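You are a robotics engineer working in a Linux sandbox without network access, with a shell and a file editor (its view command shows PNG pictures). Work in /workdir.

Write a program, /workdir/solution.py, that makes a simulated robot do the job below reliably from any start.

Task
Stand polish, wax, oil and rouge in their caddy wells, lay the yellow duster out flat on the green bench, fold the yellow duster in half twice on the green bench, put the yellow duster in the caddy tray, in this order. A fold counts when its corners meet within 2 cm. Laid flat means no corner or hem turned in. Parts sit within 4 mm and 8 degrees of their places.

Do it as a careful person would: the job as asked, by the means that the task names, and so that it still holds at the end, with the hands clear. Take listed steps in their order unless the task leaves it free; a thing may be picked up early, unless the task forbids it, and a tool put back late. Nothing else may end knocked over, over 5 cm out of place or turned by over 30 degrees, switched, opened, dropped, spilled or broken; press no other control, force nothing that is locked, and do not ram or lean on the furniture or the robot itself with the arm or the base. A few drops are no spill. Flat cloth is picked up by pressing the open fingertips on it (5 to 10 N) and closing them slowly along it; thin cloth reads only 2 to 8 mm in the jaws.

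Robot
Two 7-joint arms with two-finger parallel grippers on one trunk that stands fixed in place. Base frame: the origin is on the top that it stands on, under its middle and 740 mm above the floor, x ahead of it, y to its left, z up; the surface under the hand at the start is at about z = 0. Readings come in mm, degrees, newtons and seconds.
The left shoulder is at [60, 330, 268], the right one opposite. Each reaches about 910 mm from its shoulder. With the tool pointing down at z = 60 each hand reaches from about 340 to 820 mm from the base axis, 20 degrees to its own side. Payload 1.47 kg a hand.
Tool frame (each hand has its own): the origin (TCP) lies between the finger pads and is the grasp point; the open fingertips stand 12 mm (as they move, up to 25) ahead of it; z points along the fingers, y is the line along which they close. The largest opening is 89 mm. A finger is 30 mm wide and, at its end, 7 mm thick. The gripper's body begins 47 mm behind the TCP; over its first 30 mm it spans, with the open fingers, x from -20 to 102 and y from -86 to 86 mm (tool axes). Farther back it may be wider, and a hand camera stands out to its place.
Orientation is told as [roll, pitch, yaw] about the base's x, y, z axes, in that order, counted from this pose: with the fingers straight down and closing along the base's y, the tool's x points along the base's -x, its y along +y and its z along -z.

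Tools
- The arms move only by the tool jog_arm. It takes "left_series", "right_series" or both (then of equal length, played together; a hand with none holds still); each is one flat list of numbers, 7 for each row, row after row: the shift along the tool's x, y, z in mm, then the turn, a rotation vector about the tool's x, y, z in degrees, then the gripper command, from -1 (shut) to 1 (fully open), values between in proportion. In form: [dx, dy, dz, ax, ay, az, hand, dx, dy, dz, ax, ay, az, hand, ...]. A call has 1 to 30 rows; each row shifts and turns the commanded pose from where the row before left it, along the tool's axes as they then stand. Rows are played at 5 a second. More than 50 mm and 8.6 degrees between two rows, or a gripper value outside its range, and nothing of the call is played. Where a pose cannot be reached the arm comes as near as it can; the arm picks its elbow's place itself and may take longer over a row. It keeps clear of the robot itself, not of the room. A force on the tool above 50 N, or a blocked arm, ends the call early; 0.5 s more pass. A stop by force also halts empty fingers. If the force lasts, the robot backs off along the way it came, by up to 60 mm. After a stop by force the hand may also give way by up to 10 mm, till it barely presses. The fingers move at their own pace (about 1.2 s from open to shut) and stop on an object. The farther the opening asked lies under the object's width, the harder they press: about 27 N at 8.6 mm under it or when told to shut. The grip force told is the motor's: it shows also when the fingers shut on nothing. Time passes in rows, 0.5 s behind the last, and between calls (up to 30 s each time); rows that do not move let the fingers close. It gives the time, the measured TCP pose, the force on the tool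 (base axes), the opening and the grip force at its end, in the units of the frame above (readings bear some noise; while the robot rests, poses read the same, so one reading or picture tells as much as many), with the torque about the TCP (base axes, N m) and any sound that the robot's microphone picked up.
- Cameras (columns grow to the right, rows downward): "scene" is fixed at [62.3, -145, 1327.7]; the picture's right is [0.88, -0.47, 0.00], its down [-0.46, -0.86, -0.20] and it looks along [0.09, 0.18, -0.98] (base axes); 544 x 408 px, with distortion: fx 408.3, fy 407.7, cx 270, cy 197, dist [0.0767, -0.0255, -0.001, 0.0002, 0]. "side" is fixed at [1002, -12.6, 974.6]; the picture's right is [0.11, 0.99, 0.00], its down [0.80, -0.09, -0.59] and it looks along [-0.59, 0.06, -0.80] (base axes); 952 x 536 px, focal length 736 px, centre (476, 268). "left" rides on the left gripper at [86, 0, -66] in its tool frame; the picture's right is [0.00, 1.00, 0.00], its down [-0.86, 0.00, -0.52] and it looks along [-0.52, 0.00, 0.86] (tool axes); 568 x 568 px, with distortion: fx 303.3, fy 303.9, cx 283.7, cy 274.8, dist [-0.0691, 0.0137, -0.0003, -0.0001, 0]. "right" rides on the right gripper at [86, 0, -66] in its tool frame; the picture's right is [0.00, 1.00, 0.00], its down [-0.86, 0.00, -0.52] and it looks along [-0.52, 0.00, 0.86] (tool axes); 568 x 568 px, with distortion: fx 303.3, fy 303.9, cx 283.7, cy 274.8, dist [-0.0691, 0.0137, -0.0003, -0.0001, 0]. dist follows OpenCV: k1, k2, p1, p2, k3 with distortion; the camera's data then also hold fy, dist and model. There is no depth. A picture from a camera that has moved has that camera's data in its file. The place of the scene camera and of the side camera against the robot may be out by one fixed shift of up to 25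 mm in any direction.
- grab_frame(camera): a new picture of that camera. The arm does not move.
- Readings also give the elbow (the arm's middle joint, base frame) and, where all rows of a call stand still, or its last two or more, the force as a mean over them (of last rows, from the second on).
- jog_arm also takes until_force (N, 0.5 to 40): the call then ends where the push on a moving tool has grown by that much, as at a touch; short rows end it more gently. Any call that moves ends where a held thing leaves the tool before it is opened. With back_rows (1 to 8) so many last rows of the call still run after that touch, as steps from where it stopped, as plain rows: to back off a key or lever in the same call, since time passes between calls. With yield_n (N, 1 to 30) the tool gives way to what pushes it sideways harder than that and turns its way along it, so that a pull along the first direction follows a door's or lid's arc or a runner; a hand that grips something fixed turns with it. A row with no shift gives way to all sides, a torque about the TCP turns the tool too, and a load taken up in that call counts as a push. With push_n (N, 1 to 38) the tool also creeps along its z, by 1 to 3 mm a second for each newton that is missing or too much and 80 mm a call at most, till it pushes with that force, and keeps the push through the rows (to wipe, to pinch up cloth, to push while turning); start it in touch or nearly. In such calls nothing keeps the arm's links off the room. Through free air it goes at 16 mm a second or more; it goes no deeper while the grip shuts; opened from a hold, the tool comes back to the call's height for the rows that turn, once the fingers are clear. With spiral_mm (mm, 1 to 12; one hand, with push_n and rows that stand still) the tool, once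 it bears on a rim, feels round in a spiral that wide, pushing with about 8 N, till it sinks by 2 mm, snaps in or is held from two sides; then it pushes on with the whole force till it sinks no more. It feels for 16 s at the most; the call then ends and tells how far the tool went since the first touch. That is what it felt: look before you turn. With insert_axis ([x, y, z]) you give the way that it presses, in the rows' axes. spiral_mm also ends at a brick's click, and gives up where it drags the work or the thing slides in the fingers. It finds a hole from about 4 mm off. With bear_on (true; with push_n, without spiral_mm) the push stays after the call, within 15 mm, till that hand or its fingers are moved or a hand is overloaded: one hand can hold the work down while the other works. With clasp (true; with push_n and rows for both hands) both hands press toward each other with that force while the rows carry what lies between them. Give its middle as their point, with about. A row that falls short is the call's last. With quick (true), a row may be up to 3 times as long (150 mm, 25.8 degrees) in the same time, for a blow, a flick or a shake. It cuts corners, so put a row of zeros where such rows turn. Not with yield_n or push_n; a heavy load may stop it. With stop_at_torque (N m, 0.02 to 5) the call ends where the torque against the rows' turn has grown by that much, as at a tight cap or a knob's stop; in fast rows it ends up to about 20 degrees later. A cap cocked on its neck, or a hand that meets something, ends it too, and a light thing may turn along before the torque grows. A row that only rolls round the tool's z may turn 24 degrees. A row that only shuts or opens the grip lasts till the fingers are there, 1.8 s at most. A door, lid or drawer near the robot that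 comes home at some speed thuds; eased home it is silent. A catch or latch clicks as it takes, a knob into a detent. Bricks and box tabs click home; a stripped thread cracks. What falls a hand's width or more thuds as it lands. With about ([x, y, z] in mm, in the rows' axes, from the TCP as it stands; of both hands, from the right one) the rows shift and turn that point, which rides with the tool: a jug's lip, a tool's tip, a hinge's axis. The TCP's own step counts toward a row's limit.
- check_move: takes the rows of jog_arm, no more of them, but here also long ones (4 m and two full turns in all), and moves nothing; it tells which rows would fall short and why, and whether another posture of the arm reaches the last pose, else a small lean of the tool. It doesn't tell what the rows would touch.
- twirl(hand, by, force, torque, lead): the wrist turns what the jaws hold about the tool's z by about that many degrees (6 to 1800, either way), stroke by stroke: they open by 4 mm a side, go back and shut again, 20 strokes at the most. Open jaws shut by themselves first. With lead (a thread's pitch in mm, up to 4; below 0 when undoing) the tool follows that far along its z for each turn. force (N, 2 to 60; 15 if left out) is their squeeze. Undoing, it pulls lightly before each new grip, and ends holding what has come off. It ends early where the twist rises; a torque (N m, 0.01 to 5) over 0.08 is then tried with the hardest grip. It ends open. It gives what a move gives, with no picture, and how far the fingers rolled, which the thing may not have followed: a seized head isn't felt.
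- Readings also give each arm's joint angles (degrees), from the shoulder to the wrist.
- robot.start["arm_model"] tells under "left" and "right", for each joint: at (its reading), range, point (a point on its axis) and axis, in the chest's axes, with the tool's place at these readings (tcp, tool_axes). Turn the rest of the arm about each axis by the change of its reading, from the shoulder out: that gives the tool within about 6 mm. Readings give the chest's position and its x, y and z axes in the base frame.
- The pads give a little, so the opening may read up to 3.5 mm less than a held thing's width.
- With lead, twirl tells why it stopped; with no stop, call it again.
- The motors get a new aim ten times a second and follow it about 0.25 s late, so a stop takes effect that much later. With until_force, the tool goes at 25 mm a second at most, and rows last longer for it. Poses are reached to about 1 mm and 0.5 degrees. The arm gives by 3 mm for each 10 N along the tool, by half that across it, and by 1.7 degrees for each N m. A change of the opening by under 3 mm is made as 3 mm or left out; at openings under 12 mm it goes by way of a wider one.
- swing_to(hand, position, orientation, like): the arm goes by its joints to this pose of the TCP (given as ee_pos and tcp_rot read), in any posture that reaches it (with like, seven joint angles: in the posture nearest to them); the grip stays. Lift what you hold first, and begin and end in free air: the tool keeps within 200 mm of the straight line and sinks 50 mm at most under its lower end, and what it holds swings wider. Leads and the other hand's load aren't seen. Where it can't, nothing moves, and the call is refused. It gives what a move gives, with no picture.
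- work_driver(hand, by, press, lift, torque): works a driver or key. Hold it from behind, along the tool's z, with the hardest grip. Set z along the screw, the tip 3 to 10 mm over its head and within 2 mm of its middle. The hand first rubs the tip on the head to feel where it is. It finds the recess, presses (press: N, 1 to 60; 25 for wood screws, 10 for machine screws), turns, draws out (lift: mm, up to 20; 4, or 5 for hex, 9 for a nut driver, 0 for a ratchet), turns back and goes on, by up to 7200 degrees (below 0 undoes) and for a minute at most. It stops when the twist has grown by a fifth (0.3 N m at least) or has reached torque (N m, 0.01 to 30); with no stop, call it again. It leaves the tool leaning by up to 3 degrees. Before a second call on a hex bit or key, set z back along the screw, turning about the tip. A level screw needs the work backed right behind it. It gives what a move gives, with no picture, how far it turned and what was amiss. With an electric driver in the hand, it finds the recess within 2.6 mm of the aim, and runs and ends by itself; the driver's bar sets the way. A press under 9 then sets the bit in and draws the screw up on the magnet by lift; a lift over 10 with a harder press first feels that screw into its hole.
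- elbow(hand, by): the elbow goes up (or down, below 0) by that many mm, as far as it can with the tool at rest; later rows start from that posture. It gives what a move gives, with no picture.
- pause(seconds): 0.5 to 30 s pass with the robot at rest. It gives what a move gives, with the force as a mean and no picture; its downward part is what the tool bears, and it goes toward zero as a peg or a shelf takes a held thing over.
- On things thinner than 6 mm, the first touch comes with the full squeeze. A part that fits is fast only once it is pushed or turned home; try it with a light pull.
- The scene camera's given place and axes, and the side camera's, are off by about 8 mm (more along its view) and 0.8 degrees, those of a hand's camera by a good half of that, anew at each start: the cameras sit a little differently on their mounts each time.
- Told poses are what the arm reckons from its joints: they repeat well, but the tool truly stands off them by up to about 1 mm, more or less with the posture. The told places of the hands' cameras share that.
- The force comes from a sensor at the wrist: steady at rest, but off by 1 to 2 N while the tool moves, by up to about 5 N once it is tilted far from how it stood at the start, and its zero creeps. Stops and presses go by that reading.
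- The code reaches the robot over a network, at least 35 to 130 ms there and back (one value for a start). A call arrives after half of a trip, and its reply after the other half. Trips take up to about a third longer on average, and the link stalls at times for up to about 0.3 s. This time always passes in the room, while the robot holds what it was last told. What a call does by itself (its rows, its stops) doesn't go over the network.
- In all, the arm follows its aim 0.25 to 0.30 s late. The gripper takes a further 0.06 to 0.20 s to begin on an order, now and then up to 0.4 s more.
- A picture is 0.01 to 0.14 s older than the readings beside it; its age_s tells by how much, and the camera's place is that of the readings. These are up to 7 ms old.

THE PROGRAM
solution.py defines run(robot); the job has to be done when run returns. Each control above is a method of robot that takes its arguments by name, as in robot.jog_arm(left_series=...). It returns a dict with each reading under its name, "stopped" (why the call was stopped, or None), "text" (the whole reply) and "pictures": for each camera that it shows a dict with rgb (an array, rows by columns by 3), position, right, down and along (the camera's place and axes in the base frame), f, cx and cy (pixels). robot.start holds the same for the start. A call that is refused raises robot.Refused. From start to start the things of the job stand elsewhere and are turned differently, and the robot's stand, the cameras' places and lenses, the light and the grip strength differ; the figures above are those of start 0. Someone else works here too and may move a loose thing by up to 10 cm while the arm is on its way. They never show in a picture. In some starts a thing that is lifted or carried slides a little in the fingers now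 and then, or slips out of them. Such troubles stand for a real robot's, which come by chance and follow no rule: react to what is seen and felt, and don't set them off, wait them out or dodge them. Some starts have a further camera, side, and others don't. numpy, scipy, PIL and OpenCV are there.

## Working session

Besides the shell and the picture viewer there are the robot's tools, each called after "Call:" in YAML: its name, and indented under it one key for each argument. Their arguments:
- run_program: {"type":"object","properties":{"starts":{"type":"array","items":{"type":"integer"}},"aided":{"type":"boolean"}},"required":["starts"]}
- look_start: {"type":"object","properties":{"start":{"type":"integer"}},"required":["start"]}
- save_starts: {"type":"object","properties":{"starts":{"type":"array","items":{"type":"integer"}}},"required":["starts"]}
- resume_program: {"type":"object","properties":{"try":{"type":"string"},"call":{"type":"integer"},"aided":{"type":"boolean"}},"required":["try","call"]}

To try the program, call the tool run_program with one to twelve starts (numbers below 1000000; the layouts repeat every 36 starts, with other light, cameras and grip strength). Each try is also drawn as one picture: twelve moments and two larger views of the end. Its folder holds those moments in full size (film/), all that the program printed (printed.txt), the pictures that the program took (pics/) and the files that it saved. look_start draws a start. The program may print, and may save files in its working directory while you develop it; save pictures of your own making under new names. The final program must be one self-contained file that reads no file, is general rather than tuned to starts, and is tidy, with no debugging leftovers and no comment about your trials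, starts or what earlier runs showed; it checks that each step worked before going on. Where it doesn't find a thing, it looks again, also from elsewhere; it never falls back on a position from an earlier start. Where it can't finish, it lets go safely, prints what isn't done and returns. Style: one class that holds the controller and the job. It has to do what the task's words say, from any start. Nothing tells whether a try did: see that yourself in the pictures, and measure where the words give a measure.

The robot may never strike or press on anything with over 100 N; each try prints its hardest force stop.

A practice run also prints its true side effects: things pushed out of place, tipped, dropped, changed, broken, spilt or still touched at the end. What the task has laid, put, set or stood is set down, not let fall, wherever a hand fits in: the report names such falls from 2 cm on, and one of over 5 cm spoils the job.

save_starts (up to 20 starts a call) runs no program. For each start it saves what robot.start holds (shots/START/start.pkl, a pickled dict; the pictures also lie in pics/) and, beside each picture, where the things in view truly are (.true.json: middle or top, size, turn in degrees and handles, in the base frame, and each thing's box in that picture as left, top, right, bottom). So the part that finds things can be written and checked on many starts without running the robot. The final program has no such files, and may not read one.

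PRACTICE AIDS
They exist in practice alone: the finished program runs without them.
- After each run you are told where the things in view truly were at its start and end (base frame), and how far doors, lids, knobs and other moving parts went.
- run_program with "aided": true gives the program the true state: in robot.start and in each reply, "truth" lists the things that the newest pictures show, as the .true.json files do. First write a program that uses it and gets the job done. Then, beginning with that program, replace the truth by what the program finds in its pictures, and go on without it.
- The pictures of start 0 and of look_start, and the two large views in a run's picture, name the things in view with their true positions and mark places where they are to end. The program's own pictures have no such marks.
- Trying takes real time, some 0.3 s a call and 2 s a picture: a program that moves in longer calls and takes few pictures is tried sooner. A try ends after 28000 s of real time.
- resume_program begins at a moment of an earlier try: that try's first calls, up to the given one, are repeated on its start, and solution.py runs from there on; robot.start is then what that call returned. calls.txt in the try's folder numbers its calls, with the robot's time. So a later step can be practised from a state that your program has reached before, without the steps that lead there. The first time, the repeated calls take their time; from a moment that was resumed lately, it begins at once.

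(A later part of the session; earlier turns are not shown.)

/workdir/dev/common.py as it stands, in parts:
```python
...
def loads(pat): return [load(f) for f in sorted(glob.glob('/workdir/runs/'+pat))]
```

```bash
cd /workdir; cat src/e_cloth.py
```

```text
    # ---------------------------------------------------------------- handling cloth

    def measure_bench(self):
        """Find the bench's far edge, the board's edge, and the place for the duster between them."""
        self.mark("bench")
        view = self.look_from([400, 20, 560], [400, -80, 0], 180)
        xs, ys = np.arange(280, 720), np.arange(-250, 260)
        colours = self.plan_view(view, xs, ys, 0)
        green = np.sign(colours[..., 1] - 1.22 * colours[..., 0]) * (self.yellowness(colours) < 0.3)
        self.brink = xs[0] + np.median(np.argmax(np.cumsum(green[:, :300], 0), 0))
        self.board_edge = ys[0] + np.median(np.argmax(np.cumsum(green[:240], 1), 1))
        self.spot = np.array([self.brink - 14, self.board_edge - 35]) - DUSTER / 2
        self.note("bench", self.brink, self.board_edge)

    def look_at_duster(self):
        """A picture from above and the duster's outline in it; it looks from elsewhere if need be."""
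        x, y = self.spot
        for eye, target in (([x - 15, y + 100], [x - 15, y]), ([x, self.caddy[1] - 40], [x, self.caddy[1] - 40]),
                            ([x - 60, y + 60], [x - 100, y - 200])):
            view = self.look_from([*eye, 560], [*target, 0], 180)
            ring = self.outline(view)
            if ring is not None and ring[:, 1].mean() < target[1] + 260:
                self.straighten("right")
                return view, ring
        raise Hitch("the duster is nowhere to be seen")

    def floor_at(self, place):
        local = (place - self.caddy[:2]) @ rot([0, 0, self.caddy[2]])[:2, :2]
        return CADDY_FLOOR if np.all(np.abs(local) < CADDY_HALF) else 0.0

    def can_pinch(self, hand, place, yaw, width):
        point = np.array([*place, FINGERTIP + 2 + self.floor_at(place)])
        fingers = place + np.outer([-1, 1], across(toward(yaw))) * (width / 2 + 4)
        spread = 15 * abs(toward(yaw)[1]) + 6
        astride = fingers[:, 1].min() - spread < self.board_edge < fingers[:, 1].max() + spread
        return (self.can_reach(hand, point, tool(yaw)) and abs(self.roll_at(hand, point, tool(yaw))) < 165
                and fingers[:, 0].max() < self.brink - 2 and not astride
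                and self.clearance(point, tool(yaw), width, self.obstacles(self.poses)) > 8)

    def cloth_axes(self, hand, yaw, lean=(0, 0)):
        return tool(yaw, lean) @ rot([0, self.splay * (hand == "right"), 0])

    def press(self, grips, width, push, lean=(0, 0), splay=0):
        """Press the fingertips on the cloth; grips are (place, yaw)."""
        floor, self.splay = {hand: self.floor_at(place) for hand, (place, _) in grips.items()}, splay
        self.move({hand: [(self.off_wall(hand, [*place, 130 + 3 * floor[hand]], tool(yaw)), self.cloth_axes(hand, yaw, lean), width)]
                   for hand, (place, yaw) in grips.items()})
        for hand in grips:
            self.straighten(hand)
        self.move({hand: [([*place, floor[hand] + 68],), ([*place, floor[hand] + 48],)] for hand, (place, _) in grips.items()})
        self.move({hand: [([*place, floor[hand] + FINGERTIP + 4],)] for hand, (place, _) in grips.items()}, step=4, until_force=6)
        self.move({hand: [(None, None, None, 3)] for hand in grips}, push_n=push)

    def pinch(self, grips, width, push=9, splay=0):
        """Press the open fingertips on the cloth, shut them and lift a little."""
        self.press(grips, width, push, splay=splay)
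        self.shut(grips, push)

    def shut(self, hands, push, shift=(0, 0), rows=6):
        if self.move({hand: [(self.pos(hand) + [*shift, 0], None, 0, rows), (None, None, None, 3)] for hand in hands}, push_n=push):
            self.move({hand: [(None, None, 0, 5)] for hand in hands}, push_n=push)
        self.note("pinched", [(hand, self.pos(hand), self.force(hand), self.opening(hand)) for hand in hands])
        self.check_hold(hands)
        self.move({hand: [(self.pos(hand) + 35 * UP,)] for hand in hands}, yield_n=30)
        self.note("lifted", [self.opening(hand) for hand in hands])
        self.check_hold(hands)

    def check_hold(self, hands):
        for hand in hands:
            if not self.has_cloth(hand):
                raise Hitch(f"the {hand} hand has no proper hold of the duster")

    def let_go(self):
        """Set down whatever cloth the hands have, well on the bench, and take them up."""
        holding = [hand for hand in HANDS if self.has_cloth(hand)]
        self.grip.update({hand: 2.0 for hand in HANDS if self.grip[hand] == 0 and hand not in holding})
        if holding:
            middle = np.mean([self.pos(hand) for hand in holding], 0)
            shift = np.array([min(420 - middle[0], 0), 0, 0]) * (middle[2] > 80 or self.overboard)
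            heights = [330] * self.overboard + [min(middle[2], 150)]
            self.move({hand: [(self.off_wall(hand, [*(self.pos(hand) + shift)[:2], z], self.ori(hand)),) for z in heights] for hand in holding})
            self.move({hand: [([*self.pos(hand)[:2], FINGERTIP + 16],)] for hand in holding}, step=5, until_force=5)
        self.overboard = False
        self.grip.update({hand: max(self.grip[hand], 2.0) for hand in HANDS})
        self.move({hand: [(None, None, 50, 4)] for hand in HANDS}, yield_n=30)
        self.move({hand: [(self.off_wall(hand, [*self.pos(hand)[:2], max(self.pos(hand)[2], 170)], self.ori(hand)),)] for hand in HANDS},
                  yield_n=30)

    def carry(self, stages, twist, step=25.0):
        """Move the hands as the ends of a bar.

        A stage is (middle, heading from the right hand to the left, gap, lean toward +x, opening, rows);
        twist is each hand's yaw against the bar.
        """
        paths = {hand: [] for hand in twist}
        for stage in stages:
            middle, angle, gap, lean, width, rows = (*stage, None, None, None)[:6]
            for hand in twist:
                point = middle + np.r_[toward(angle), 0] * SIDE_OF[hand] * gap / 2
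                paths[hand].append((point, self.cloth_axes(hand, angle + twist[hand], (lean or 0, 0)), width, rows))
        self.move(paths, step=step)

    def bar(self):
        span = self.pos("left") - self.pos("right")
        return (self.pos("left") + self.pos("right")) / 2, (heading(span) + 90) % 360 - 90, np.linalg.norm(span)

    def swing_bar(self, middle, angle, gap, twist):
        """Take the hands to another place and heading without their coming nearer to each other."""
        start, turn, _ = self.bar()
        stages = []
        for share in np.linspace(0, 1, 2 + int(abs(angle - turn) // 20))[1:]:
            point, now = start + share * (middle - start), turn + share * (angle - turn)
            for hand in HANDS:
                end = point + np.r_[toward(now), 0] * SIDE_OF[hand] * gap / 2
                point += self.off_wall(hand, end, tool(now + twist[hand])) - end
            stages.append((point, now, gap))
        self.carry(stages, twist, step=35)

    def draw_in(self, y, gap, twist, hang, end, lean):
        """Let down beyond the bench's edge what hangs so far below the hands, and draw it in up to end.

        The edge strokes the hems straight, where landing end on could turn them under.
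        """
        out, slant = self.brink + 26, 0.1 * hang
        self.check_hold(twist)
        self.overboard = True
        self.carry([([out, y, hang + 22], 90, gap, slant), ([out, y, hang + 22], 90, gap, slant, None, 3)], twist)
        self.snap("side", "hung")
        self.carry([([out, y, 80], 90, gap, 18), ([out - 60, y, 55], 90, gap, 18), ([end, y, 38], 90, gap, lean)], twist)
        self.check_hold(twist)
        self.overboard = False

    # ---------------------------------------------------------------- laying it flat

    @staticmethod
    def corner_grip(ring, tip, partner, width, least=14):
        """The place nearest to a tip where both fingers, closing across the line to the partner, stand on cloth."""
        along, contour = unit(partner - tip), ring.astype(np.float32)

        def cost(offset):
            fingers = tip + offset[0] * along + np.outer(offset[1] + np.array([-1, 1]) * (width / 2 + 3), across(along))
            depth = min(cv2.pointPolygonTest(contour, tuple(map(float, finger)), True) for finger in fingers)
            return offset[0] + 0.7 * abs(offset[1]) + 3 * max(4 - depth, 0)

        ahead, aside = min(((ahead, aside) for ahead in range(least, 58, 4) for aside in range(-42, 43, 2)), key=cost)
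        return tip + ahead * along + aside * across(along)

    def twist_for(self, places, width):
        """Yaws against the bar with which both hands can pinch at these places and swing it level, or None."""
        span = places["left"] - places["right"]
        angle = (heading(span) + 90) % 360 - 90
        for twists, least in (((180, 0), 150), ((0, 0), 190), ((180, 180), 190), ((0, 180), 270)):
            twist = dict(zip(HANDS, twists))
            rolls = [[self.roll_at(hand, np.array([*place, 100]), tool(turn + twist[hand]))
                      for place, turn in ((places[hand], angle), (self.spot + [0, 150 * SIDE_OF[hand]], 90))] for hand in HANDS]
            if np.linalg.norm(span) > least and np.abs(np.diff(rolls)).max() < 160 and all(
                    self.can_pinch(hand, places[hand], angle + twist[hand], width) for hand in HANDS):
                return twist
        return None

    def best_pair(self, ring, tips, tried, width):
        """Where to pinch the two tips most likely to be the ends of one hem, and the twist; or None."""
        pairs = []
        for left in tips:
            for right in tips:
                span = left["place"] - right["place"]
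                chord, slant = np.linalg.norm(span), abs((heading(span) + 90) % 360 - 180)
                if chord < 185 or slant > (105 if chord > 280 and span[0] > 0 else 72):
                    continue
                steps = (left["index"] - right["index"]) % len(ring)
                way = 2.0 * min(steps, len(ring) - steps)
                straight = np.exp(-(((way - chord) / 30) ** 2))
                stale = sum(np.linalg.norm(tip["place"] - place) < 60 for tip in (left, right) for place in tried)
                worth = (left["odds"] + right["odds"] + straight * (0.5 + 1.5 * np.exp(-(((way - DUSTER) / 12) ** 2)))
                         - 0.9 * (chord > DUSTER + 20) - 0.3 * stale - 0.002 * slant + self.rng.uniform(0, 0.2))
                pairs.append((worth, left["place"], right["place"]))
        self.note("tips", [(t["place"], round(t["odds"], 2)) for t in tips])
        for worth, left, right in sorted(pairs, key=lambda pair: -pair[0]):
            places = {"left": self.corner_grip(ring, left, right, width), "right": self.corner_grip(ring, right, left, width)}
            twist = self.twist_for(places, width)
            if twist:
                self.note("pair", worth, places, twist, "width", width)
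                return places, twist
        return None

    def draw_out(self, ring, tips):
        """Hang the duster from one place and trail it across the bench."""
        x, y = self.spot
        grips = [(tip["place"] + unit(sum(tip["edges"])) * (BITE / 2 + 4), heading(sum(tip["edges"])) % 180 + 90)
                 for tip in sorted(tips, key=lambda tip: -tip["odds"] - self.rng.uniform(0, 0.3))]
        grips += [(point + unit(ring.mean(0) - point) * 40, yaw) for point in self.rng.permutation(ring)[:30] for yaw in (180, 90, 270)]
        hands = HANDS[::-1] if ring[:, 1].mean() < self.board_edge - 50 else HANDS
        hand, place, yaw = next(((hand, *grip) for grip in grips for hand in hands if self.can_pinch(hand, *grip, BITE)), (None,) * 3)
        if hand is None:
            raise Hitch("no part of the duster can be reached")
        self.note("draw out", hand, place)
        self.move({other: [self.park(other)] for other in HANDS if other != hand})
        self.pinch({hand: (place, yaw)}, BITE)
        start, end = ([x - 20, -300], [x - 20, y + 140]) if hand == "right" else ([x - 20, y + 160], [x - 20, y - 120])
        self.go(hand, (self.off_wall(hand, [*place, 200], tool(yaw)),), ([*start, 470], tool(180)), step=35)
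        self.check_hold([hand])
        self.go(hand, ([*np.add(start, end) / 2, 200],), ([*end, FINGERTIP + 10],), (None, None, BITE + 10, 4), ([*end, 150],), step=25)

    def hang_taut(self, places, twist, width):
        """Pinch the duster at both places, lift it and stretch it; returns the gap between the hands."""
        angle = heading(places["left"] - places["right"])
        self.pinch({hand: (places[hand], angle + twist[hand]) for hand in HANDS}, width)
        self.swing_bar(np.array([self.spot[0] - 30, self.spot[1], 370]), 90, max(self.bar()[2] - 10, 150), twist)
        self.check_hold(HANDS)
        gap = self.bar()[2]
        self.move({hand: [(self.pos(hand) + [0, SIDE_OF[hand] * max(380 - gap, 2) / 2, 0],)] for hand in HANDS}, step=5, until_force=2.5)
        self.check_hold(HANDS)
        return self.bar()[2] - 6

    def lay_outward(self, gap, twist, over):
        """Trail the hanging duster away from the robot; returns where the hands let go.

        With over they do so beyond the bench's edge, where the pinched rim falls open.
        """
        self.note("stretched", gap, "over", over, [self.opening(h) for h in HANDS])
        y = max(self.spot[1], gap / 2 - 252)
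        start, end = (self.spot[0] - 165, self.brink + 22) if over else (self.spot[0] - 195, self.brink - 80)
        self.carry([([start, y, 350], 90, gap, -35), ([start, y, 345], 90, gap, -35, None, 4), ([start + 105, y, 290], 90, gap, -15),
                    ([end - 70, y, 75], 90, gap, 15), ([end, y, 38], 90, gap, 15)], twist)
        self.check_hold(HANDS)
        self.carry([([end + 18, y, 40], 90, gap, 15, 36, 4), ([end + 18, y, 40], 90, gap, 15, None, 2),
                    ([end + 30, y, 80], 90, gap, 15), ([end, y, 150], 90, gap, 15)], twist)
        return [np.array([end + 15, y + side * (gap / 2 + 15)]) for side in (1, -1)]

    def by_hem(self, ring, width, last):
        """Lift a duster that lies roughly square by its near or its left hem and lay it anew; returns which, or None.

        What is turned in falls out if it hangs free, so the fuller hem is taken, and rather not the same twice.
        """
        corners, _, wavy = self.quadrangle(ring)
        if wavy > 50 or self.cover(ring) < 0.45:
            return None
        corners = np.roll(corners, -np.argmax((corners + np.roll(corners, -1, 0))[:, 1]), 0)
        blunt = np.linalg.norm(ring[:, None] - corners, axis=2).min(0)
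        hems = {"left": [0, 1], "near": [1, 2]}
        length = {name: np.linalg.norm(np.subtract(*corners[ends])) for name, ends in hems.items()}
        worth = {name: length[name] - 2 * blunt[ends].sum() - 25 * last[-2:].count(name) + self.rng.uniform(0, 15) for name, ends in hems.items()}
        name, other = sorted(hems, key=worth.get, reverse=True)
        places = {hand: self.corner_grip(ring, *corners[hems[name]][::SIDE_OF[hand]], width, 44 if length[name] > 270 else 14) for hand in HANDS}
        twist = self.twist_for(places, width)
        if not twist:
            return None
        self.note("pair", name, places, twist, "width", width, length, worth)
        gap = self.hang_taut(places, twist, width)
        self.lay_outward(gap, twist, gap < 330 and length[other] > 205)
        return name

    def haul_in(self, ring):
        """Slide a duster that reaches over the bench's edge or the board to its place; returns the shift, or None."""
        if np.sum(ring[:, 0] > self.brink - 2) < 5 and (ring[:, 1].max() < self.board_edge - 4 or self.cover(ring) < 0.6):
            return None
        if ring[:, 1].min() > self.board_edge - 280:
            return None
        places = {hand: np.array([ring[np.abs(ring[:, 1] - y) < 15, 0].min() + 25, y])
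                  for hand, y in (("left", min(ring[:, 1].max(), self.board_edge) - 48), ("right", ring[:, 1].min() + 48))}
        middle, span = (places["left"] + places["right"]) / 2, places["left"] - places["right"]
        shift = self.spot - [DUSTER / 2 - 25, 0] - [middle[0], (ring[:, 1].min() + ring[:, 1].max()) / 2]
        shift = np.clip(shift, [max(-140, 232 - ring[:, 0].min()), -60], [0, 60])
        turn = rot([0, 0, np.clip(90 - heading(span), -15, 15)])[:2, :2]
        ends = {hand: middle + shift + turn @ (places[hand] - middle) for hand in HANDS}
        if span[1] < 180 or np.linalg.norm(shift) < 8 or not all(
                self.can_pinch(hand, at[hand], 180, 14) for hand in HANDS for at in (places, ends)):
            return None
        self.note("haul", places, shift)
        self.press({hand: (places[hand], 180) for hand in HANDS}, 14, 5)
        self.move({hand: [([*ends[hand], self.pos(hand)[2]],), (None, None, None, 2)] for hand in HANDS}, step=12, push_n=5)
        self.move({hand: [(self.pos(hand) + 40 * UP,)] for hand in HANDS}, yield_n=30)
        return shift

    @staticmethod
    def cover(ring):
        return cv2.contourArea(ring.astype(np.float32)) / DUSTER**2

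    def lies_flat(self, ring):
        corners, blunt, wavy = self.quadrangle(ring)
        sides = np.linalg.norm(corners - np.roll(corners, 1, 0), axis=1)
        self.note("flat?", corners, sides, "blunt", blunt, "wavy", wavy, "cover", 100 * self.cover(ring))
        on_bench = np.all(ring.max(0) < [self.brink + 6, self.board_edge + 2])
        return on_bench and self.cover(ring) > 1 and sides.min() > DUSTER - 4 and blunt < 10.5 and wavy < 12

    def spread(self):
        """Lay the duster out flat; returns its outline."""
        tried, hems, covers = [], [], []
        while self.rounds > 0:
            self.rounds -= 1
            try:
                self.mark("look")
                view, ring = self.look_at_duster()
                for _ in range(2):
                    shift = self.haul_in(ring)
                    if shift is None:
                        break
                    tried = [place + shift for place in tried]
                    self.mark("hauled")
                    view, ring = self.look_at_duster()
                if self.lies_flat(ring):
                    return ring
                covers.append(self.cover(ring))
                stuck = len(covers) > 5 and max(covers[-5:]) < min(max(covers[:-5]) + 0.04, 0.75)
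                width = self.rng.choice([BITE, BITE + 8])
                hems.append(None if stuck else self.by_hem(ring, width, hems))
                if hems[-1]:
                    continue
                tips = self.tips(view, ring)
                pair = None if stuck or ring[:, 1].mean() > self.board_edge else self.best_pair(ring, tips, tried, width)
                if pair:
                    tried += pair[0].values()
                    tried = 2 * self.lay_outward(self.hang_taut(*pair, width), pair[1], False)
                else:
                    tried, covers = [], []
                    self.draw_out(ring, tips)
            except Hitch as hitch:
                self.note("HITCH", hitch)
                self.persist(self.let_go)
        raise Hitch("the duster would not lie flat")

    # ---------------------------------------------------------------- folding it

    @staticmethod
    def midline(corners, direction):
        """Ends of the outline's middle line that runs most nearly along direction: (left, right)."""
        middles = (corners + np.roll(corners, -1, 0)) / 2
        k = np.argmax((middles - np.roll(middles, 2, 0)) @ direction)
        return middles[k], middles[k - 2]

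    def lay_folded(self, y, gap, twist):
        """Lay down the duster as it hangs from its middle line; returns where its middle should be."""
        end = self.brink - 185
        self.draw_in(y, gap, twist, 178, end, 20)
        self.carry([([end - 10, y, 40], 90, gap, 20, 40, 4), ([end - 10, y, 40], 90, gap, 20, None, 2),
                    ([end - 10, y, 75], 90, gap, 20), ([end - 10, y, 130], 90, gap, 20)], twist)
        return np.array([end + 60, y])

    def check_fold(self, place, folds, floor=0.0):
        """Look at the folded duster; returns its corners if its layers lie on one another."""
        height = floor + 4 * folds
        view = self.look_from([place[0] - 20, place[1] + 20 * (folds == 1), floor + (440, 320)[folds - 1]], [*place, floor], 180)
        ring = self.outline(view, height)
        if ring is None:
            raise Hitch("the duster is not where it was laid")
        corners, blunt, wavy = self.quadrangle(ring)
        excess = np.sort(np.linalg.norm(corners - np.roll(corners, 1, 0), axis=1)) - DUSTER / np.array([2, 2, folds, folds])
        self.note("folded", corners, "excess", excess, "blunt", blunt, "wavy", wavy)
        if excess.min() < -25 or excess.max() > 30 or max(blunt, wavy) > 25:
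            raise Hitch("the duster's corners do not meet")
        return corners

    def fold_once(self, corners):
        """Lift the duster by its middle line, so that its halves hang together, and lay it down."""
        ends = self.midline(corners, toward(90))
        line, twist = unit(ends[0] - ends[1]), {"left": 180, "right": 0}
        self.pinch({hand: (end - SIDE_OF[hand] * 14 * line, heading(line) + twist[hand]) for hand, end in zip(HANDS, ends)}, 52)
        middle, angle, gap = self.bar()
        self.carry([([*middle[:2], 200], angle, gap)], twist)
        place = self.lay_folded(self.spot[1], gap, twist)
        self.mark("fold1")
        return self.check_fold(place, 1)

    def fold_again(self, corners):
        """The same across the strip."""
        ends = self.midline(corners, toward(0))
        line, twist = unit(ends[0] - ends[1]), {"left": 180, "right": 180}
        width, push, inset = self.v["f2"]
        self.pinch({"left": (ends[0] - inset * line, heading(line) + 180), "right": (ends[1] + 16 * line, heading(line) + 180)}, width, push, 16)
        self.snap("left", "lifted2")
        (middle, angle, gap), y = self.bar(), self.board_edge - 140
        self.carry([([*middle[:2], 205], angle, gap)], twist)
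        self.swing_bar(np.array([480, y, 205]), 90, gap, twist)
        self.note("hanging", [self.opening(hand) for hand in HANDS])
        place = self.lay_folded(y, gap, twist)
        self.mark("fold2")
        return self.check_fold(place, 2)

    def stow(self, corners):
        """Take the folded duster by its fold and draw it over the tray's wall."""
        near, far = self.midline(corners, toward(180))
        inward, (width, push, lean) = unit(far - near), self.v["st"]
        self.press({"left": (near + inward * (width / 2 - 6), heading(inward) + 270)}, width, push, lean * inward)
        self.snap("left", "pressed3")
        self.shut(["left"], push, inward * (width - 8) / 2, 12)
        self.snap("left", "lifted3")
        axes = tool(180 + self.caddy[2])

        def at(y, z):
            return self.on_caddy(self.caddy, TRAY + [0, y], z)

        self.go("left", ([*self.pos("left")[:2], 175],), (at(-140, 170), axes), (at(-140, 165), None, None, 3), step=25)
        self.note("hanging", self.opening("left"))
        self.snap("side", "hung3")
        self.check_hold(["left"])
        self.go("left", (at(-100, 155),), (at(-55, 125),), (at(-10, 85),), (at(36, 50),), step=18)
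        self.check_hold(["left"])
        self.snap("side", "laid3")
        self.go("left", (at(58, 50), None, 52, 6), (None, None, None, 2), (at(58, 170),), step=25)
        self.mark("stowed")
        tray = self.on_caddy(self.caddy, TRAY)[:2]
        corners = self.check_fold(tray, 2, CADDY_FLOOR)
        if np.any(np.abs((corners - tray) @ rot([0, 0, self.caddy[2]])[:2, :2]) > TRAY_HALF + 4):
            raise Hitch("the duster is not within the tray")
```

```bash
cd /workdir; for d in runs/025_start*; do echo "== $d"; grep -E -A14 "TRUE fold1" $d/log.txt | grep -E "VARIANT|TRUE fold|pinched|lifted \[|hanging|HITCH|folded" | cut -c1-260; grep VARIANT $d/log.txt | cut -c1-100; done
```

```text
== runs/025_start1
[234 546s 1409r] TRUE fold1 [[570, 87, 1], [571, 85, 3], [566, -250, 13], [566, -245, 10]] 13.0 52.0 max 337.2
[234 546s 1409r] folded [[400.9, -244.2], [569.0, -249.8], [568.8, 85.5], [402.0, 89.0]] excess [1.9, 3.2, 3.2, 5.4] blunt 3.2 wavy 5.7
[235 549s 1412r] CYCLE HITCH the right hand fell short
[237 551s 1415r] VARIANT {'f2': [46, 24, 16], 'st': [66, 7, 4]}
[245 574s 1478r] pinched [['left', [437.0, 41.9, 26.6], [2.0, -0.8, 9.0], 6.0], ['right', [436.6, -202.2, 27.4], [0.7, 1.1, 7.8], 7.2]]
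[246 574s 1482r] lifted [6.0, 6.8]
[257 608s 1599r] pinched [['left', [446.2, 39.4, 26.8], [-1.1, -0.2, 9.0], 8.4], ['right', [442.5, -208.6, 27.5], [-0.8, 0.7, 9.2], 7.6]]
[258 610s 1605r] lifted [8.4, 3.6]
[142 313s 582r] VARIANT {'f2': [50, 10, 16], 'st': [66, 7, 4]}
[237 551s 1415r] VARIANT {'f2': [46, 24, 16], 'st': [66, 7, 4]}
== runs/025_start10
[321 722s 2037r] TRUE fold1 [[568, 85, 1], [568, 82, 3], [567, -252, 2], [568, -249, 1]] 8.0 50.0 max 337.0
[321 722s 2037r] folded [[399.8, -247.5], [566.0, -250.0], [569.9, 85.0], [400.7, 87.7]] excess [1.3, 4.3, 5.0, 5.2] blunt 4.0 wavy 5.7
[326 739s 2092r] pinched [['left', [555.0, -84.0, 26.9], [0.5, -0.2, 10.4], 2.9], ['right', [420.2, -78.2, 29.7], [0.2, 0.2, 10.4], 3.5]]
[327 740s 2098r] lifted [2.9, 3.5]
[330 746s 2144r] hanging [2.9, 3.5]
[340 765s 2209r] TRUE fold2 [[625, -49, -13], [568, 57, 1], [566, 67, 1], [624, -50, -10]] 36.0 31.0 max 131.0
[340 765s 2209r] folded [[401.9, -92.0], [566.4, -139.3], [561.4, 66.5], [404.6, 65.4]] excess [-8.1, -7.5, 6.2, 40.9] blunt 2.5 wavy 46.9
[340 765s 2209r] CYCLE HITCH the duster's corners do not meet
[342 769s 2213r] VARIANT {'f2': [50, 19, 4], 'st': [66, 7, 4]}
[142 308s 536r] VARIANT {'f2': [50, 10, 16], 'st': [60, 10, 2]}
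[342 769s 2213r] VARIANT {'f2': [50, 19, 4], 'st': [66, 7, 4]}
== runs/025_start11
[321 764s 2092r] TRUE fold1 [[567, -248, 1], [566, 86, 1], [567, 87, 2], [567, -238, 3]] 16.0 51.0 max 335.0
[321 764s 2093r] folded [[400.0, -247.6], [567.9, -245.1], [563.8, 89.5], [398.0, 85.6]] excess [0.8, 2.9, 3.2, 4.6] blunt 4.7 wavy 4.8
[326 778s 2132r] pinched [['left', [567.7, -81.9, 24.7], [-1.4, 1.1, 20.9], 6.0], ['right', [420.9, -76.0, 29.2], [2.0, -1.2, 14.8], 4.4]]
[327 779s 2141r] lifted [5.6, 4.0]
[330 785s 2189r] hanging [5.6, 3.6]
[339 804s 2260r] TRUE fold2 [[567, 60, 3], [563, 58, 2], [559, 61, 1], [554, 62, 4]] 18.0 27.0 max 13.2
[339 804s 2261r] folded [[402.7, -103.9], [569.0, -103.5], [565.4, 64.9], [395.1, 61.9]] excess [1.0, 1.3, 3.5, 5.3] blunt 6.6 wavy 5.4
[345 815s 2290r] pinched [['left', [451.1, -24.0, 25.9], [-3.0, -0.8, 10.2], 4.0]]
[346 816s 2294r] lifted [4.0]
[348 821s 2318r] hanging 3.6
[125 299s 585r] VARIANT {'f2': [50, 19, 4], 'st': [60, 10, 2]}
[357 836s 2356r] VARIANT {'f2': [46, 24, 16], 'st': [66, 7, 2]}
== runs/025_start13
[184 429s 1082r] TRUE fold1 [[567, -252, 2], [568, 83, 3], [570, 86, 1], [567, -249, 1]] 8.0 50.0 max 338.0
[184 429s 1082r] folded [[397.9, -248.4], [564.9, -251.0], [567.8, 84.9], [401.3, 85.2]] excess [1.4, 2.1, 3.6, 5.9] blunt 3.7 wavy 5.8
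[189 446s 1197r] pinched [['left', [552.2, -96.4, 27.4], [1.7, 1.0, 18.8], 4.0], ['right', [420.5, -63.6, 29.7], [-1.5, 0.8, 14.3], 7.6]]
[190 448s 1213r] lifted [4.0, 3.2]
[193 454s 1285r] hanging [3.6, 3.2]
[203 474s 1362r] TRUE fold2 [[537, 107, 2], [556, 56, 2], [577, 43, 1], [538, 101, 1]] 25.0 30.0 max 75.5
[203 474s 1362r] folded [[394.3, -87.9], [521.4, -106.7], [522.9, 101.0], [390.5, 72.8]] excess [-36.6, -29.6, -4.2, 42.8] blunt 3.7 wavy 54.0
[203 474s 1362r] CYCLE HITCH the duster's corners do not meet
[205 478s 1366r] VARIANT {'f2': [50, 10, 16], 'st': [66, 7, 2]}
[106 241s 427r] VARIANT {'f2': [50, 19, 16], 'st': [60, 10, 2]}
[205 478s 1366r] VARIANT {'f2': [50, 10, 16], 'st': [66, 7, 2]}
== runs/025_start14
[280 632s 1599r] TRUE fold1 [[569, -300, 1], [569, -298, 3], [571, 37, 5], [569, 32, 1]] 9.0 52.0 max 337.0
[280 632s 1599r] folded [[402.9, -298.0], [569.8, -298.0], [570.6, 38.2], [402.9, 36.3]] excess [1.9, 2.8, 4.3, 6.2] blunt 3.4 wavy 6.1
[285 659s 1725r] pinched [['left', [560.8, -133.1, 27.0], [1.2, 1.9, 18.6], 8.4], ['right', [424.7, -127.7, 29.1], [-3.2, -0.8, 20.2], 8.7]]
[286 660s 1734r] lifted [2.3, 3.5]
[289 666s 1778r] hanging [2.3, 3.5]
[299 684s 1851r] TRUE fold2 [[626, -80, -8], [569, 9, 3], [569, 7, 1], [624, -112, -4]] 29.0 33.0 max 133.1
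[299 684s 1851r] folded [[405.8, -144.7], [570.9, -192.5], [558.8, 7.8], [404.2, 12.4]] excess [-10.3, -8.0, 6.9, 35.7] blunt 7.1 wavy 52.7
[299 684s 1851r] CYCLE HITCH the duster's corners do not meet
[301 688s 1855r] VARIANT {'f2': [50, 19, 4], 'st': [66, 7, 2]}
[162 364s 633r] VARIANT {'f2': [50, 19, 16], 'st': [66, 7, 4]}
[301 688s 1855r] VARIANT {'f2': [50, 19, 4], 'st': [66, 7, 2]}
== runs/025_start15
[91 212s 420r] VARIANT {'f2': [46, 24, 16], 'st': [66, 7, 4]}
== runs/025_start16
[250 577s 1512r] TRUE fold1 [[568, -249, 6], [568, -247, 1], [566, 88, 1], [566, 85, 7]] 9.0 51.0 max 337.0
[250 577s 1512r] folded [[400.3, -250.0], [567.3, -251.0], [564.7, 86.8], [399.0, 86.0]] excess [0.7, 2.0, 6.0, 7.8] blunt 3.1 wavy 5.6
[255 595s 1565r] pinched [['left', [548.8, -93.6, 26.4], [1.8, 3.9, 9.8], 0.0], ['right', [416.7, -63.9, 28.5], [-2.3, -0.2, 8.9], 0.0]]
[255 595s 1565r] CYCLE HITCH the left hand has no proper hold of the duster
[257 608s 1613r] VARIANT {'f2': [50, 19, 16], 'st': [66, 7, 2]}
[258 609s 1615r] HITCH stopped in row 3 (right hand): the force on the tool passed its limit at 50 N (the readings are from after the stop); the commanded pose is now the measured one
[269 634s 1708r] pinched [['left', [448.5, 35.7, 26.5], [0.2, 0.7, 9.1], 6.7], ['right', [409.2, -194.2, 26.7], [0.9, -0.7, 8.8], 6.5]]
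[270 636s 1717r] lifted [3.6, 6.5]
[109 261s 492r] VARIANT {'f2': [50, 10, 16], 'st': [60, 10, 2]}
[257 608s 1613r] VARIANT {'f2': [50, 19, 16], 'st': [66, 7, 2]}
== runs/025_start19
[407 982s 2240r] TRUE fold1 [[567, -251, 5], [568, 81, 3], [572, 85, 1], [566, -247, 1]] 13.0 51.0 max 336.1
[407 982s 2240r] folded [[399.1, -248.0], [566.5, -252.2], [569.3, 84.7], [403.0, 86.6]] excess [1.3, 2.5, 4.6, 6.9] blunt 4.2 wavy 3.5
[412 999s 2298r] pinched [['left', [554.0, -96.5, 27.0], [5.1, -0.1, 19.2], 7.0], ['right', [421.3, -67.9, 29.0], [-3.8, -6.6, 19.1], 8.3]]
[413 1001s 2306r] lifted [7.0, 4.5]
[416 1007s 2355r] hanging [6.4, 4.5]
[425 1025s 2423r] TRUE fold2 [[544, 100, 1], [578, 32, 7], [584, 29, 11], [552, 91, 1]] 30.0 29.0 max 82.1
[425 1025s 2423r] folded [[398.5, -89.7], [523.9, -123.0], [533.7, 98.5], [402.6, 75.6]] excess [-35.2, -31.9, 0.4, 56.8] blunt 4.1 wavy 57.1
[425 1025s 2423r] CYCLE HITCH the duster's corners do not meet
[427 1029s 2426r] VARIANT {'f2': [50, 10, 16], 'st': [66, 7, 4]}
[236 572s 929r] VARIANT {'f2': [50, 19, 16], 'st': [66, 7, 2]}
[427 1029s 2426r] VARIANT {'f2': [50, 10, 16], 'st': [66, 7, 4]}
== runs/025_start3
[224 526s 1339r] TRUE fold1 [[568, -248, 1], [569, -241, 3], [569, 88, 4], [567, 85, 1]] 24.0 50.0 max 336.0
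[224 526s 1339r] folded [[402.0, -247.4], [569.1, -250.2], [567.9, 87.9], [404.6, 88.2]] excess [-1.7, 2.1, 5.6, 8.1] blunt 8.0 wavy 6.8
[230 544s 1388r] pinched [['left', [569.7, -84.5, 27.4], [-0.9, 1.9, 19.4], 5.9], ['right', [426.5, -76.0, 29.7], [-0.1, 0.4, 19.0], 8.1]]
[231 545s 1400r] lifted [5.6, 2.0]
[234 551s 1446r] hanging [5.3, 2.0]
[243 569s 1512r] TRUE fold2 [[569, 63, 1], [567, 62, 4], [561, 53, 1], [569, 49, 5]] 22.0 27.0 max 14.6
[243 569s 1512r] folded [[403.9, -104.2], [575.4, -105.7], [571.4, 59.6], [401.3, 59.3]] excess [-1.4, 0.3, 5.1, 6.5] blunt 11.6 wavy 8.6
[249 580s 1543r] pinched [['left', [453.8, -24.7, 27.5], [-2.4, -0.3, 10.5], 3.6]]
[250 581s 1547r] lifted [3.1]
[252 586s 1572r] hanging 3.1
[144 325s 582r] VARIANT {'f2': [50, 19, 4], 'st': [60, 10, 2]}
[261 601s 1628r] VARIANT {'f2': [50, 19, 4], 'st': [66, 7, 4]}
== runs/025_start4
[265 653s 1947r] TRUE fold1 [[569, 33, 1], [565, -300, 9], [560, -305, 8], [570, 27, 3]] 10.0 51.0 max 338.2
[265 653s 1947r] folded [[399.5, -303.0], [564.3, -305.6], [567.7, 33.1], [400.9, 35.4]] excess [-0.1, 1.8, 8.4, 8.8] blunt 8.3 wavy 5.3
[270 671s 2011r] pinched [['left', [566.9, -140.0, 27.4], [-1.1, 0.4, 21.6], 3.0], ['right', [421.5, -131.1, 28.8], [2.3, 1.0, 6.7], 3.7]]
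[271 672s 2017r] lifted [3.0, 3.7]
[274 677s 2061r] hanging [3.0, 3.7]
[284 695s 2118r] TRUE fold2 [[616, -83, 13], [611, -86, 20], [565, 8, 5], [569, 1, 1]] 39.0 29.0 max 105.7
[284 695s 2118r] folded [[399.5, -151.0], [560.0, -178.4], [550.2, 9.0], [403.3, 10.6]] excess [-18.0, -3.4, -2.1, 22.7] blunt 4.9 wavy 60.7
[284 695s 2118r] CYCLE HITCH the duster's corners do not meet
[286 699s 2122r] VARIANT {'f2': [50, 19, 16], 'st': [66, 7, 4]}
[107 242s 441r] VARIANT {'f2': [50, 19, 4], 'st': [60, 10, 2]}
[286 699s 2122r] VARIANT {'f2': [50, 19, 16], 'st': [66, 7, 4]}
== runs/025_start7
[335 783s 1962r] TRUE fold1 [[568, -247, 5], [564, 87, 2], [561, 92, 1], [568, -245, 3]] 15.0 52.0 max 339.1
[335 783s 1962r] folded [[400.5, -246.5], [567.6, -245.0], [562.5, 93.6], [399.1, 89.2]] excess [-1.5, 2.2, 5.7, 8.6] blunt 6.3 wavy 5.9
[336 786s 1966r] CYCLE HITCH the right hand fell short
[338 789s 1969r] VARIANT {'f2': [46, 24, 16], 'st': [66, 7, 4]}
[339 792s 1974r] HITCH the left hand fell short
[349 822s 2080r] pinched [['left', [432.1, 44.3, 27.3], [0.3, -0.1, 8.3], 7.2], ['right', [435.3, -202.7, 27.2], [0.5, 0.1, 9.2], 6.5]]
[350 823s 2085r] lifted [7.2, 6.5]
[201 453s 794r] VARIANT {'f2': [50, 10, 16], 'st': [66, 7, 2]}
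[338 789s 1969r] VARIANT {'f2': [46, 24, 16], 'st': [66, 7, 4]}
== runs/025_start9
[108 247s 440r] VARIANT {'f2': [46, 24, 16], 'st': [66, 7, 4]}
```

```bash
cd /workdir; grep -E "wax" runs/025_start14/log.txt | cut -c1-250; ls runs/025_start14 | head -80; cat dev/pk.py dev/common.py dev/load_sol.py
```

```text
[11 19s 37r] found wax [[78, [451.0, 146.4, 8.5], [0.4, -0.7, 100.0]], [42, [254.3, -163.4, 59.7], [55.8, 49.2, -66.8]]]
[30 60s 116r] found wax [[78, [451.1, 146.5, 8.5], [0.6, -0.8, 100.0]], [43, [254.0, -163.7, 59.7], [55.7, 48.6, -67.4]]]
[30 60s 118r] plans wax [[-9.1, 100, 0, 10.7], [-8.9, 110, 0, 10.7]]
[33 70s 131r] PART wax_hover [450.0, 146.0, 34.0] -169.0 0
[33 70s 132r] hover wax [450.4, 145.9, 8.5] [0.0, -0.0, 100.0] 98.2
[35 74s 137r] HITCH the hand met something on its way to the wax
[43 86s 162r] found wax [[80, [401.3, 114.4, 7.8], [0.2, 1.5, 100.0]], [43, [359.2, 93.5, 20.4], [77.9, 39.3, 48.8]]]
[43 86s 164r] plans wax [[-18.2, 90, 0, 23.3], [-17.9, 100, 0, 22.2]]
[46 96s 178r] PART wax_hover [401.0, 115.0, 34.0] 180.0 0
[46 96s 178r] hover wax [401.5, 115.2, 8.0] [-0.0, 0.0, 100.0] 98.4
[49 104s 189r] gripped wax 48.1 [401.0, 115.4, 59.8] [0.0, -0.1, 0.2]
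[59 124s 225r] found wax [[22, [318.3, -103.6, 10.4], [-25.9, -27.5, 92.6]], [20, [279.6, -163.4, 5.2], [43.5, 78.6, 43.9]]]
[74 161s 285r] found wax [[13, [384.3, 268.7, -6.0], [3.7, -3.5, 99.9]], [7, [562.1, -25.6, 28.4], [-6.7, 99.7, 4.5]]]
[80 175s 309r] found wax [[31, [317.5, -96.9, 15.1], [-37.3, -31.9, 87.1]], [19, [306.4, -85.6, 46.4], [-12.1, -90.8, -40.1]]]
[95 211s 370r] found wax [[18, [241.1, -179.0, 27.3], [73.4, 63.3, -24.4]], [12, [300.8, -95.0, 36.5], [-14.9, -93.6, -31.8]]]
[101 225s 396r] found wax [[43, [254.9, -162.9, 60.9], [54.3, 47.9, -69.0]], [33, [318.3, -97.7, 15.7], [-40.4, -33.5, 85.1]]]
[121 274s 481r] found wax [[42, [254.3, -163.4, 59.5], [55.4, 49.1, -67.2]], [26, [318.3, -100.4, 13.3], [-34.5, -32.0, 88.2]]]
[140 316s 558r] found wax [[33, [317.1, -97.9, 14.6], [-39.1, -32.2, 86.2]], [4, [549.9, -73.5, 8.9], [-2.2, 1.2, 100.0]]]
[159 357s 625r] found wax [[34, [317.9, -98.1, 15.6], [-41.4, -33.2, 84.8]], [34, [269.4, -172.0, 26.2], [54.0, 84.1, -3.3]]]
[159 357s 626r] MISSING ['wax']
calls.txt
film
film.png
log.txt
moves.txt
p003_left_survey.pkl
p006_left_survey.pkl
p009_left_survey.pkl
p011_left_survey.pkl
p014_left_polish_hover.pkl
p020_left_polish_held.pkl
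p026_left_survey.pkl
p028_left_survey.pkl
p030_left_survey.pkl
p033_left_wax_hover.pkl
p039_left_survey.pkl
p041_left_survey.pkl
p043_left_survey.pkl
p046_left_wax_hover.pkl
p054_left_survey.pkl
p056_left_survey.pkl
p059_left_survey.pkl
p061_left_survey.pkl
p063_left_survey.pkl
p065_left_survey.pkl
p068_left_survey.pkl
p071_left_survey.pkl
p074_left_survey.pkl
p076_left_survey.pkl
p078_left_survey.pkl
p080_left_survey.pkl
p082_left_survey.pkl
p084_left_survey.pkl
p086_left_survey.pkl
p089_left_survey.pkl
p092_left_survey.pkl
p095_left_survey.pkl
p097_left_survey.pkl
p099_left_survey.pkl
p101_left_survey.pkl
p104_left_oil_hover.pkl
p110_left_oil_held.pkl
p117_left_survey.pkl
p119_left_survey.pkl
p121_left_survey.pkl
p124_left_rouge_hover.pkl
p130_left_rouge_tray.pkl
p136_left_survey.pkl
p138_left_survey.pkl
p140_left_survey.pkl
p143_left_rouge_hover.pkl
p149_left_rouge_held.pkl
p155_left_survey.pkl
p157_left_survey.pkl
p159_left_survey.pkl
p162_left_bench.pkl
p165_left_look.pkl
p178_left_look.pkl
p192_left_look.pkl
p205_left_look.pkl
p218_left_look.pkl
p231_left_look.pkl
p247_left_look.pkl
p256_left_hauled.pkl
p266_left_hauled.pkl
p276_side_hung.pkl
p280_left_fold1.pkl
p287_left_lifted2.pkl
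p291_side_hung.pkl
p296_left_obl_fold2.pkl
p299_left_fold2.pkl
p304_left_look.pkl
p317_left_look.pkl
pics
printed.txt
solution.py
import sys
sys.path.insert(0,'/workdir/dev')
from common import *
out,cols,sc=sys.argv[1],int(sys.argv[2]),float(sys.argv[3])
ims=[]
for p in sys.argv[4:]:
    for d in loads(p+'.pkl'):
        im=d['rgb'];f=d['file']
        if im.shape[1]==952: im=im[:,192:760]
        im=np.ascontiguousarray(im)
        cv2.putText(im,f.split('/')[3].replace('_start','s')+' '+os.path.basename(f)[1:-4],(5,25),0,0.8,(255,60,60),2); ims.append(im)
sheet(ims,cols,'/workdir/viz/'+out+'.png',sc); print(len(ims))
import pickle, json, glob, os, numpy as np, cv2
from PIL import Image
def start(i): return pickle.load(open(f'/workdir/shots/{i}/start.pkl','rb'))
def truth(i):
    T={}
    for f in glob.glob(f'/workdir/shots/{i}/pics/*.true.json'):
        for t in json.load(open(f))['things']: T[t['name']]=t
    return T
def sheet(ims,cols,path,scale=1.0):
    ims=[cv2.resize(i,None,fx=scale,fy=scale,interpolation=cv2.INTER_AREA if scale<1 else cv2.INTER_CUBIC) for i in ims]
    h=max(i.shape[0] for i in ims); w=max(i.shape[1] for i in ims)
    rows=(len(ims)+cols-1)//cols
    S=np.zeros((rows*h,cols*w,3),np.uint8)
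    for k,i in enumerate(ims):
        if i.ndim==2: i=np.dstack([i]*3)
        S[k//cols*h:k//cols*h+i.shape[0],k%cols*w:k%cols*w+i.shape[1]]=i
    Image.fromarray(S).save(path)
from scipy.spatial.transform import Rotation
DOWN=np.diag([-1.,1,-1])
def rot(v): return Rotation.from_rotvec(np.asarray(v,float),degrees=True).as_matrix()
def project(p,P):
    C=np.array([p['right'],p['down'],p['along']]); q=(P-p['position'])@C.T
    x=q[...,0]/q[...,2];y=q[...,1]/q[...,2]
    d=p.get('dist'); 
    if d is None: d=[0]*5
    r=x*x+y*y;k=1+r*(d[0]+r*(d[1]+r*d[4]))
    u=x*k+2*d[2]*x*y+d[3]*(r+2*x*x);v=y*k+d[2]*(r+2*y*y)+2*d[3]*x*y
    return np.stack([p['f']*u+p['cx'],p.get('fy',p['f'])*v+p['cy']],-1)
def ortho(p,x0,x1,y0,y1,z,res=1.0):
    X,Y=np.meshgrid(np.arange(x0,x1,res),np.arange(y0,y1,res),indexing='ij')
    uv=project(p,np.stack([X,Y,X*0+z],-1)).astype(np.float32)
    return cv2.remap(p['rgb'],uv[...,0],uv[...,1],cv2.INTER_CUBIC)
def load(f):
    d=pickle.load(open(f,'rb')); d['rgb']=cv2.imdecode(np.frombuffer(d['rgb'],np.uint8),1)[...,::-1].copy(); d['file']=f
    d['T']={t['name']:t for t in d['truth'] or []}
    return d
def loads(pat): return [load(f) for f in sorted(glob.glob('/workdir/runs/'+pat))]
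import sys; sys.path[:0]=['/workdir/dev']
from common import *
def build(*parts):
    ns={'__name__':'sol'}
    exec(compile(''.join(open('/workdir/src/%s.py'%p).read() for p in parts),'sol','exec'),ns); return ns
class FakeRobot:
    start=start(0)
    class Refused(Exception): pass
def view(d):
    d['image']=cv2.GaussianBlur(d['rgb'].astype(np.float32),(0,0),0.7); return d
def job(ns):
    j=ns['CaddyJob'](FakeRobot); j.note=lambda *a:None; j.mark=lambda *a:None; return j
```

```bash
cd /workdir; python3 dev/pk.py w14 3 0.8 '025_start14/p054*' '025_start14/p056*' '025_start14/p059*' '025_start14/p068*' '025_start14/p071*' '025_start14/p074*'; python3 - <<'E'
import sys; sys.path.insert(0,'dev')
from common import *
for d in loads('025_start14/p05[469]*.pkl'): print(d['T'].get('wax tin'))
E
```

```text
6
{'name': 'wax tin', 'centre': [386.0, 249.0, 38.0], 'size': [48.0, 48.0, 50.0], 'yaw': 0.0, 'tilt': 90, 'foot_top_z': [13.0, 63.0]}
{'name': 'wax tin', 'centre': [386.0, 249.0, 38.0], 'size': [48.0, 48.0, 50.0], 'yaw': 0.0, 'tilt': 90, 'foot_top_z': [13.0, 63.0]}
{'name': 'wax tin', 'centre': [386.0, 249.0, 38.0], 'size': [48.0, 48.0, 50.0], 'yaw': 0.0, 'tilt': 90, 'foot_top_z': [13.0, 63.0]}
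```

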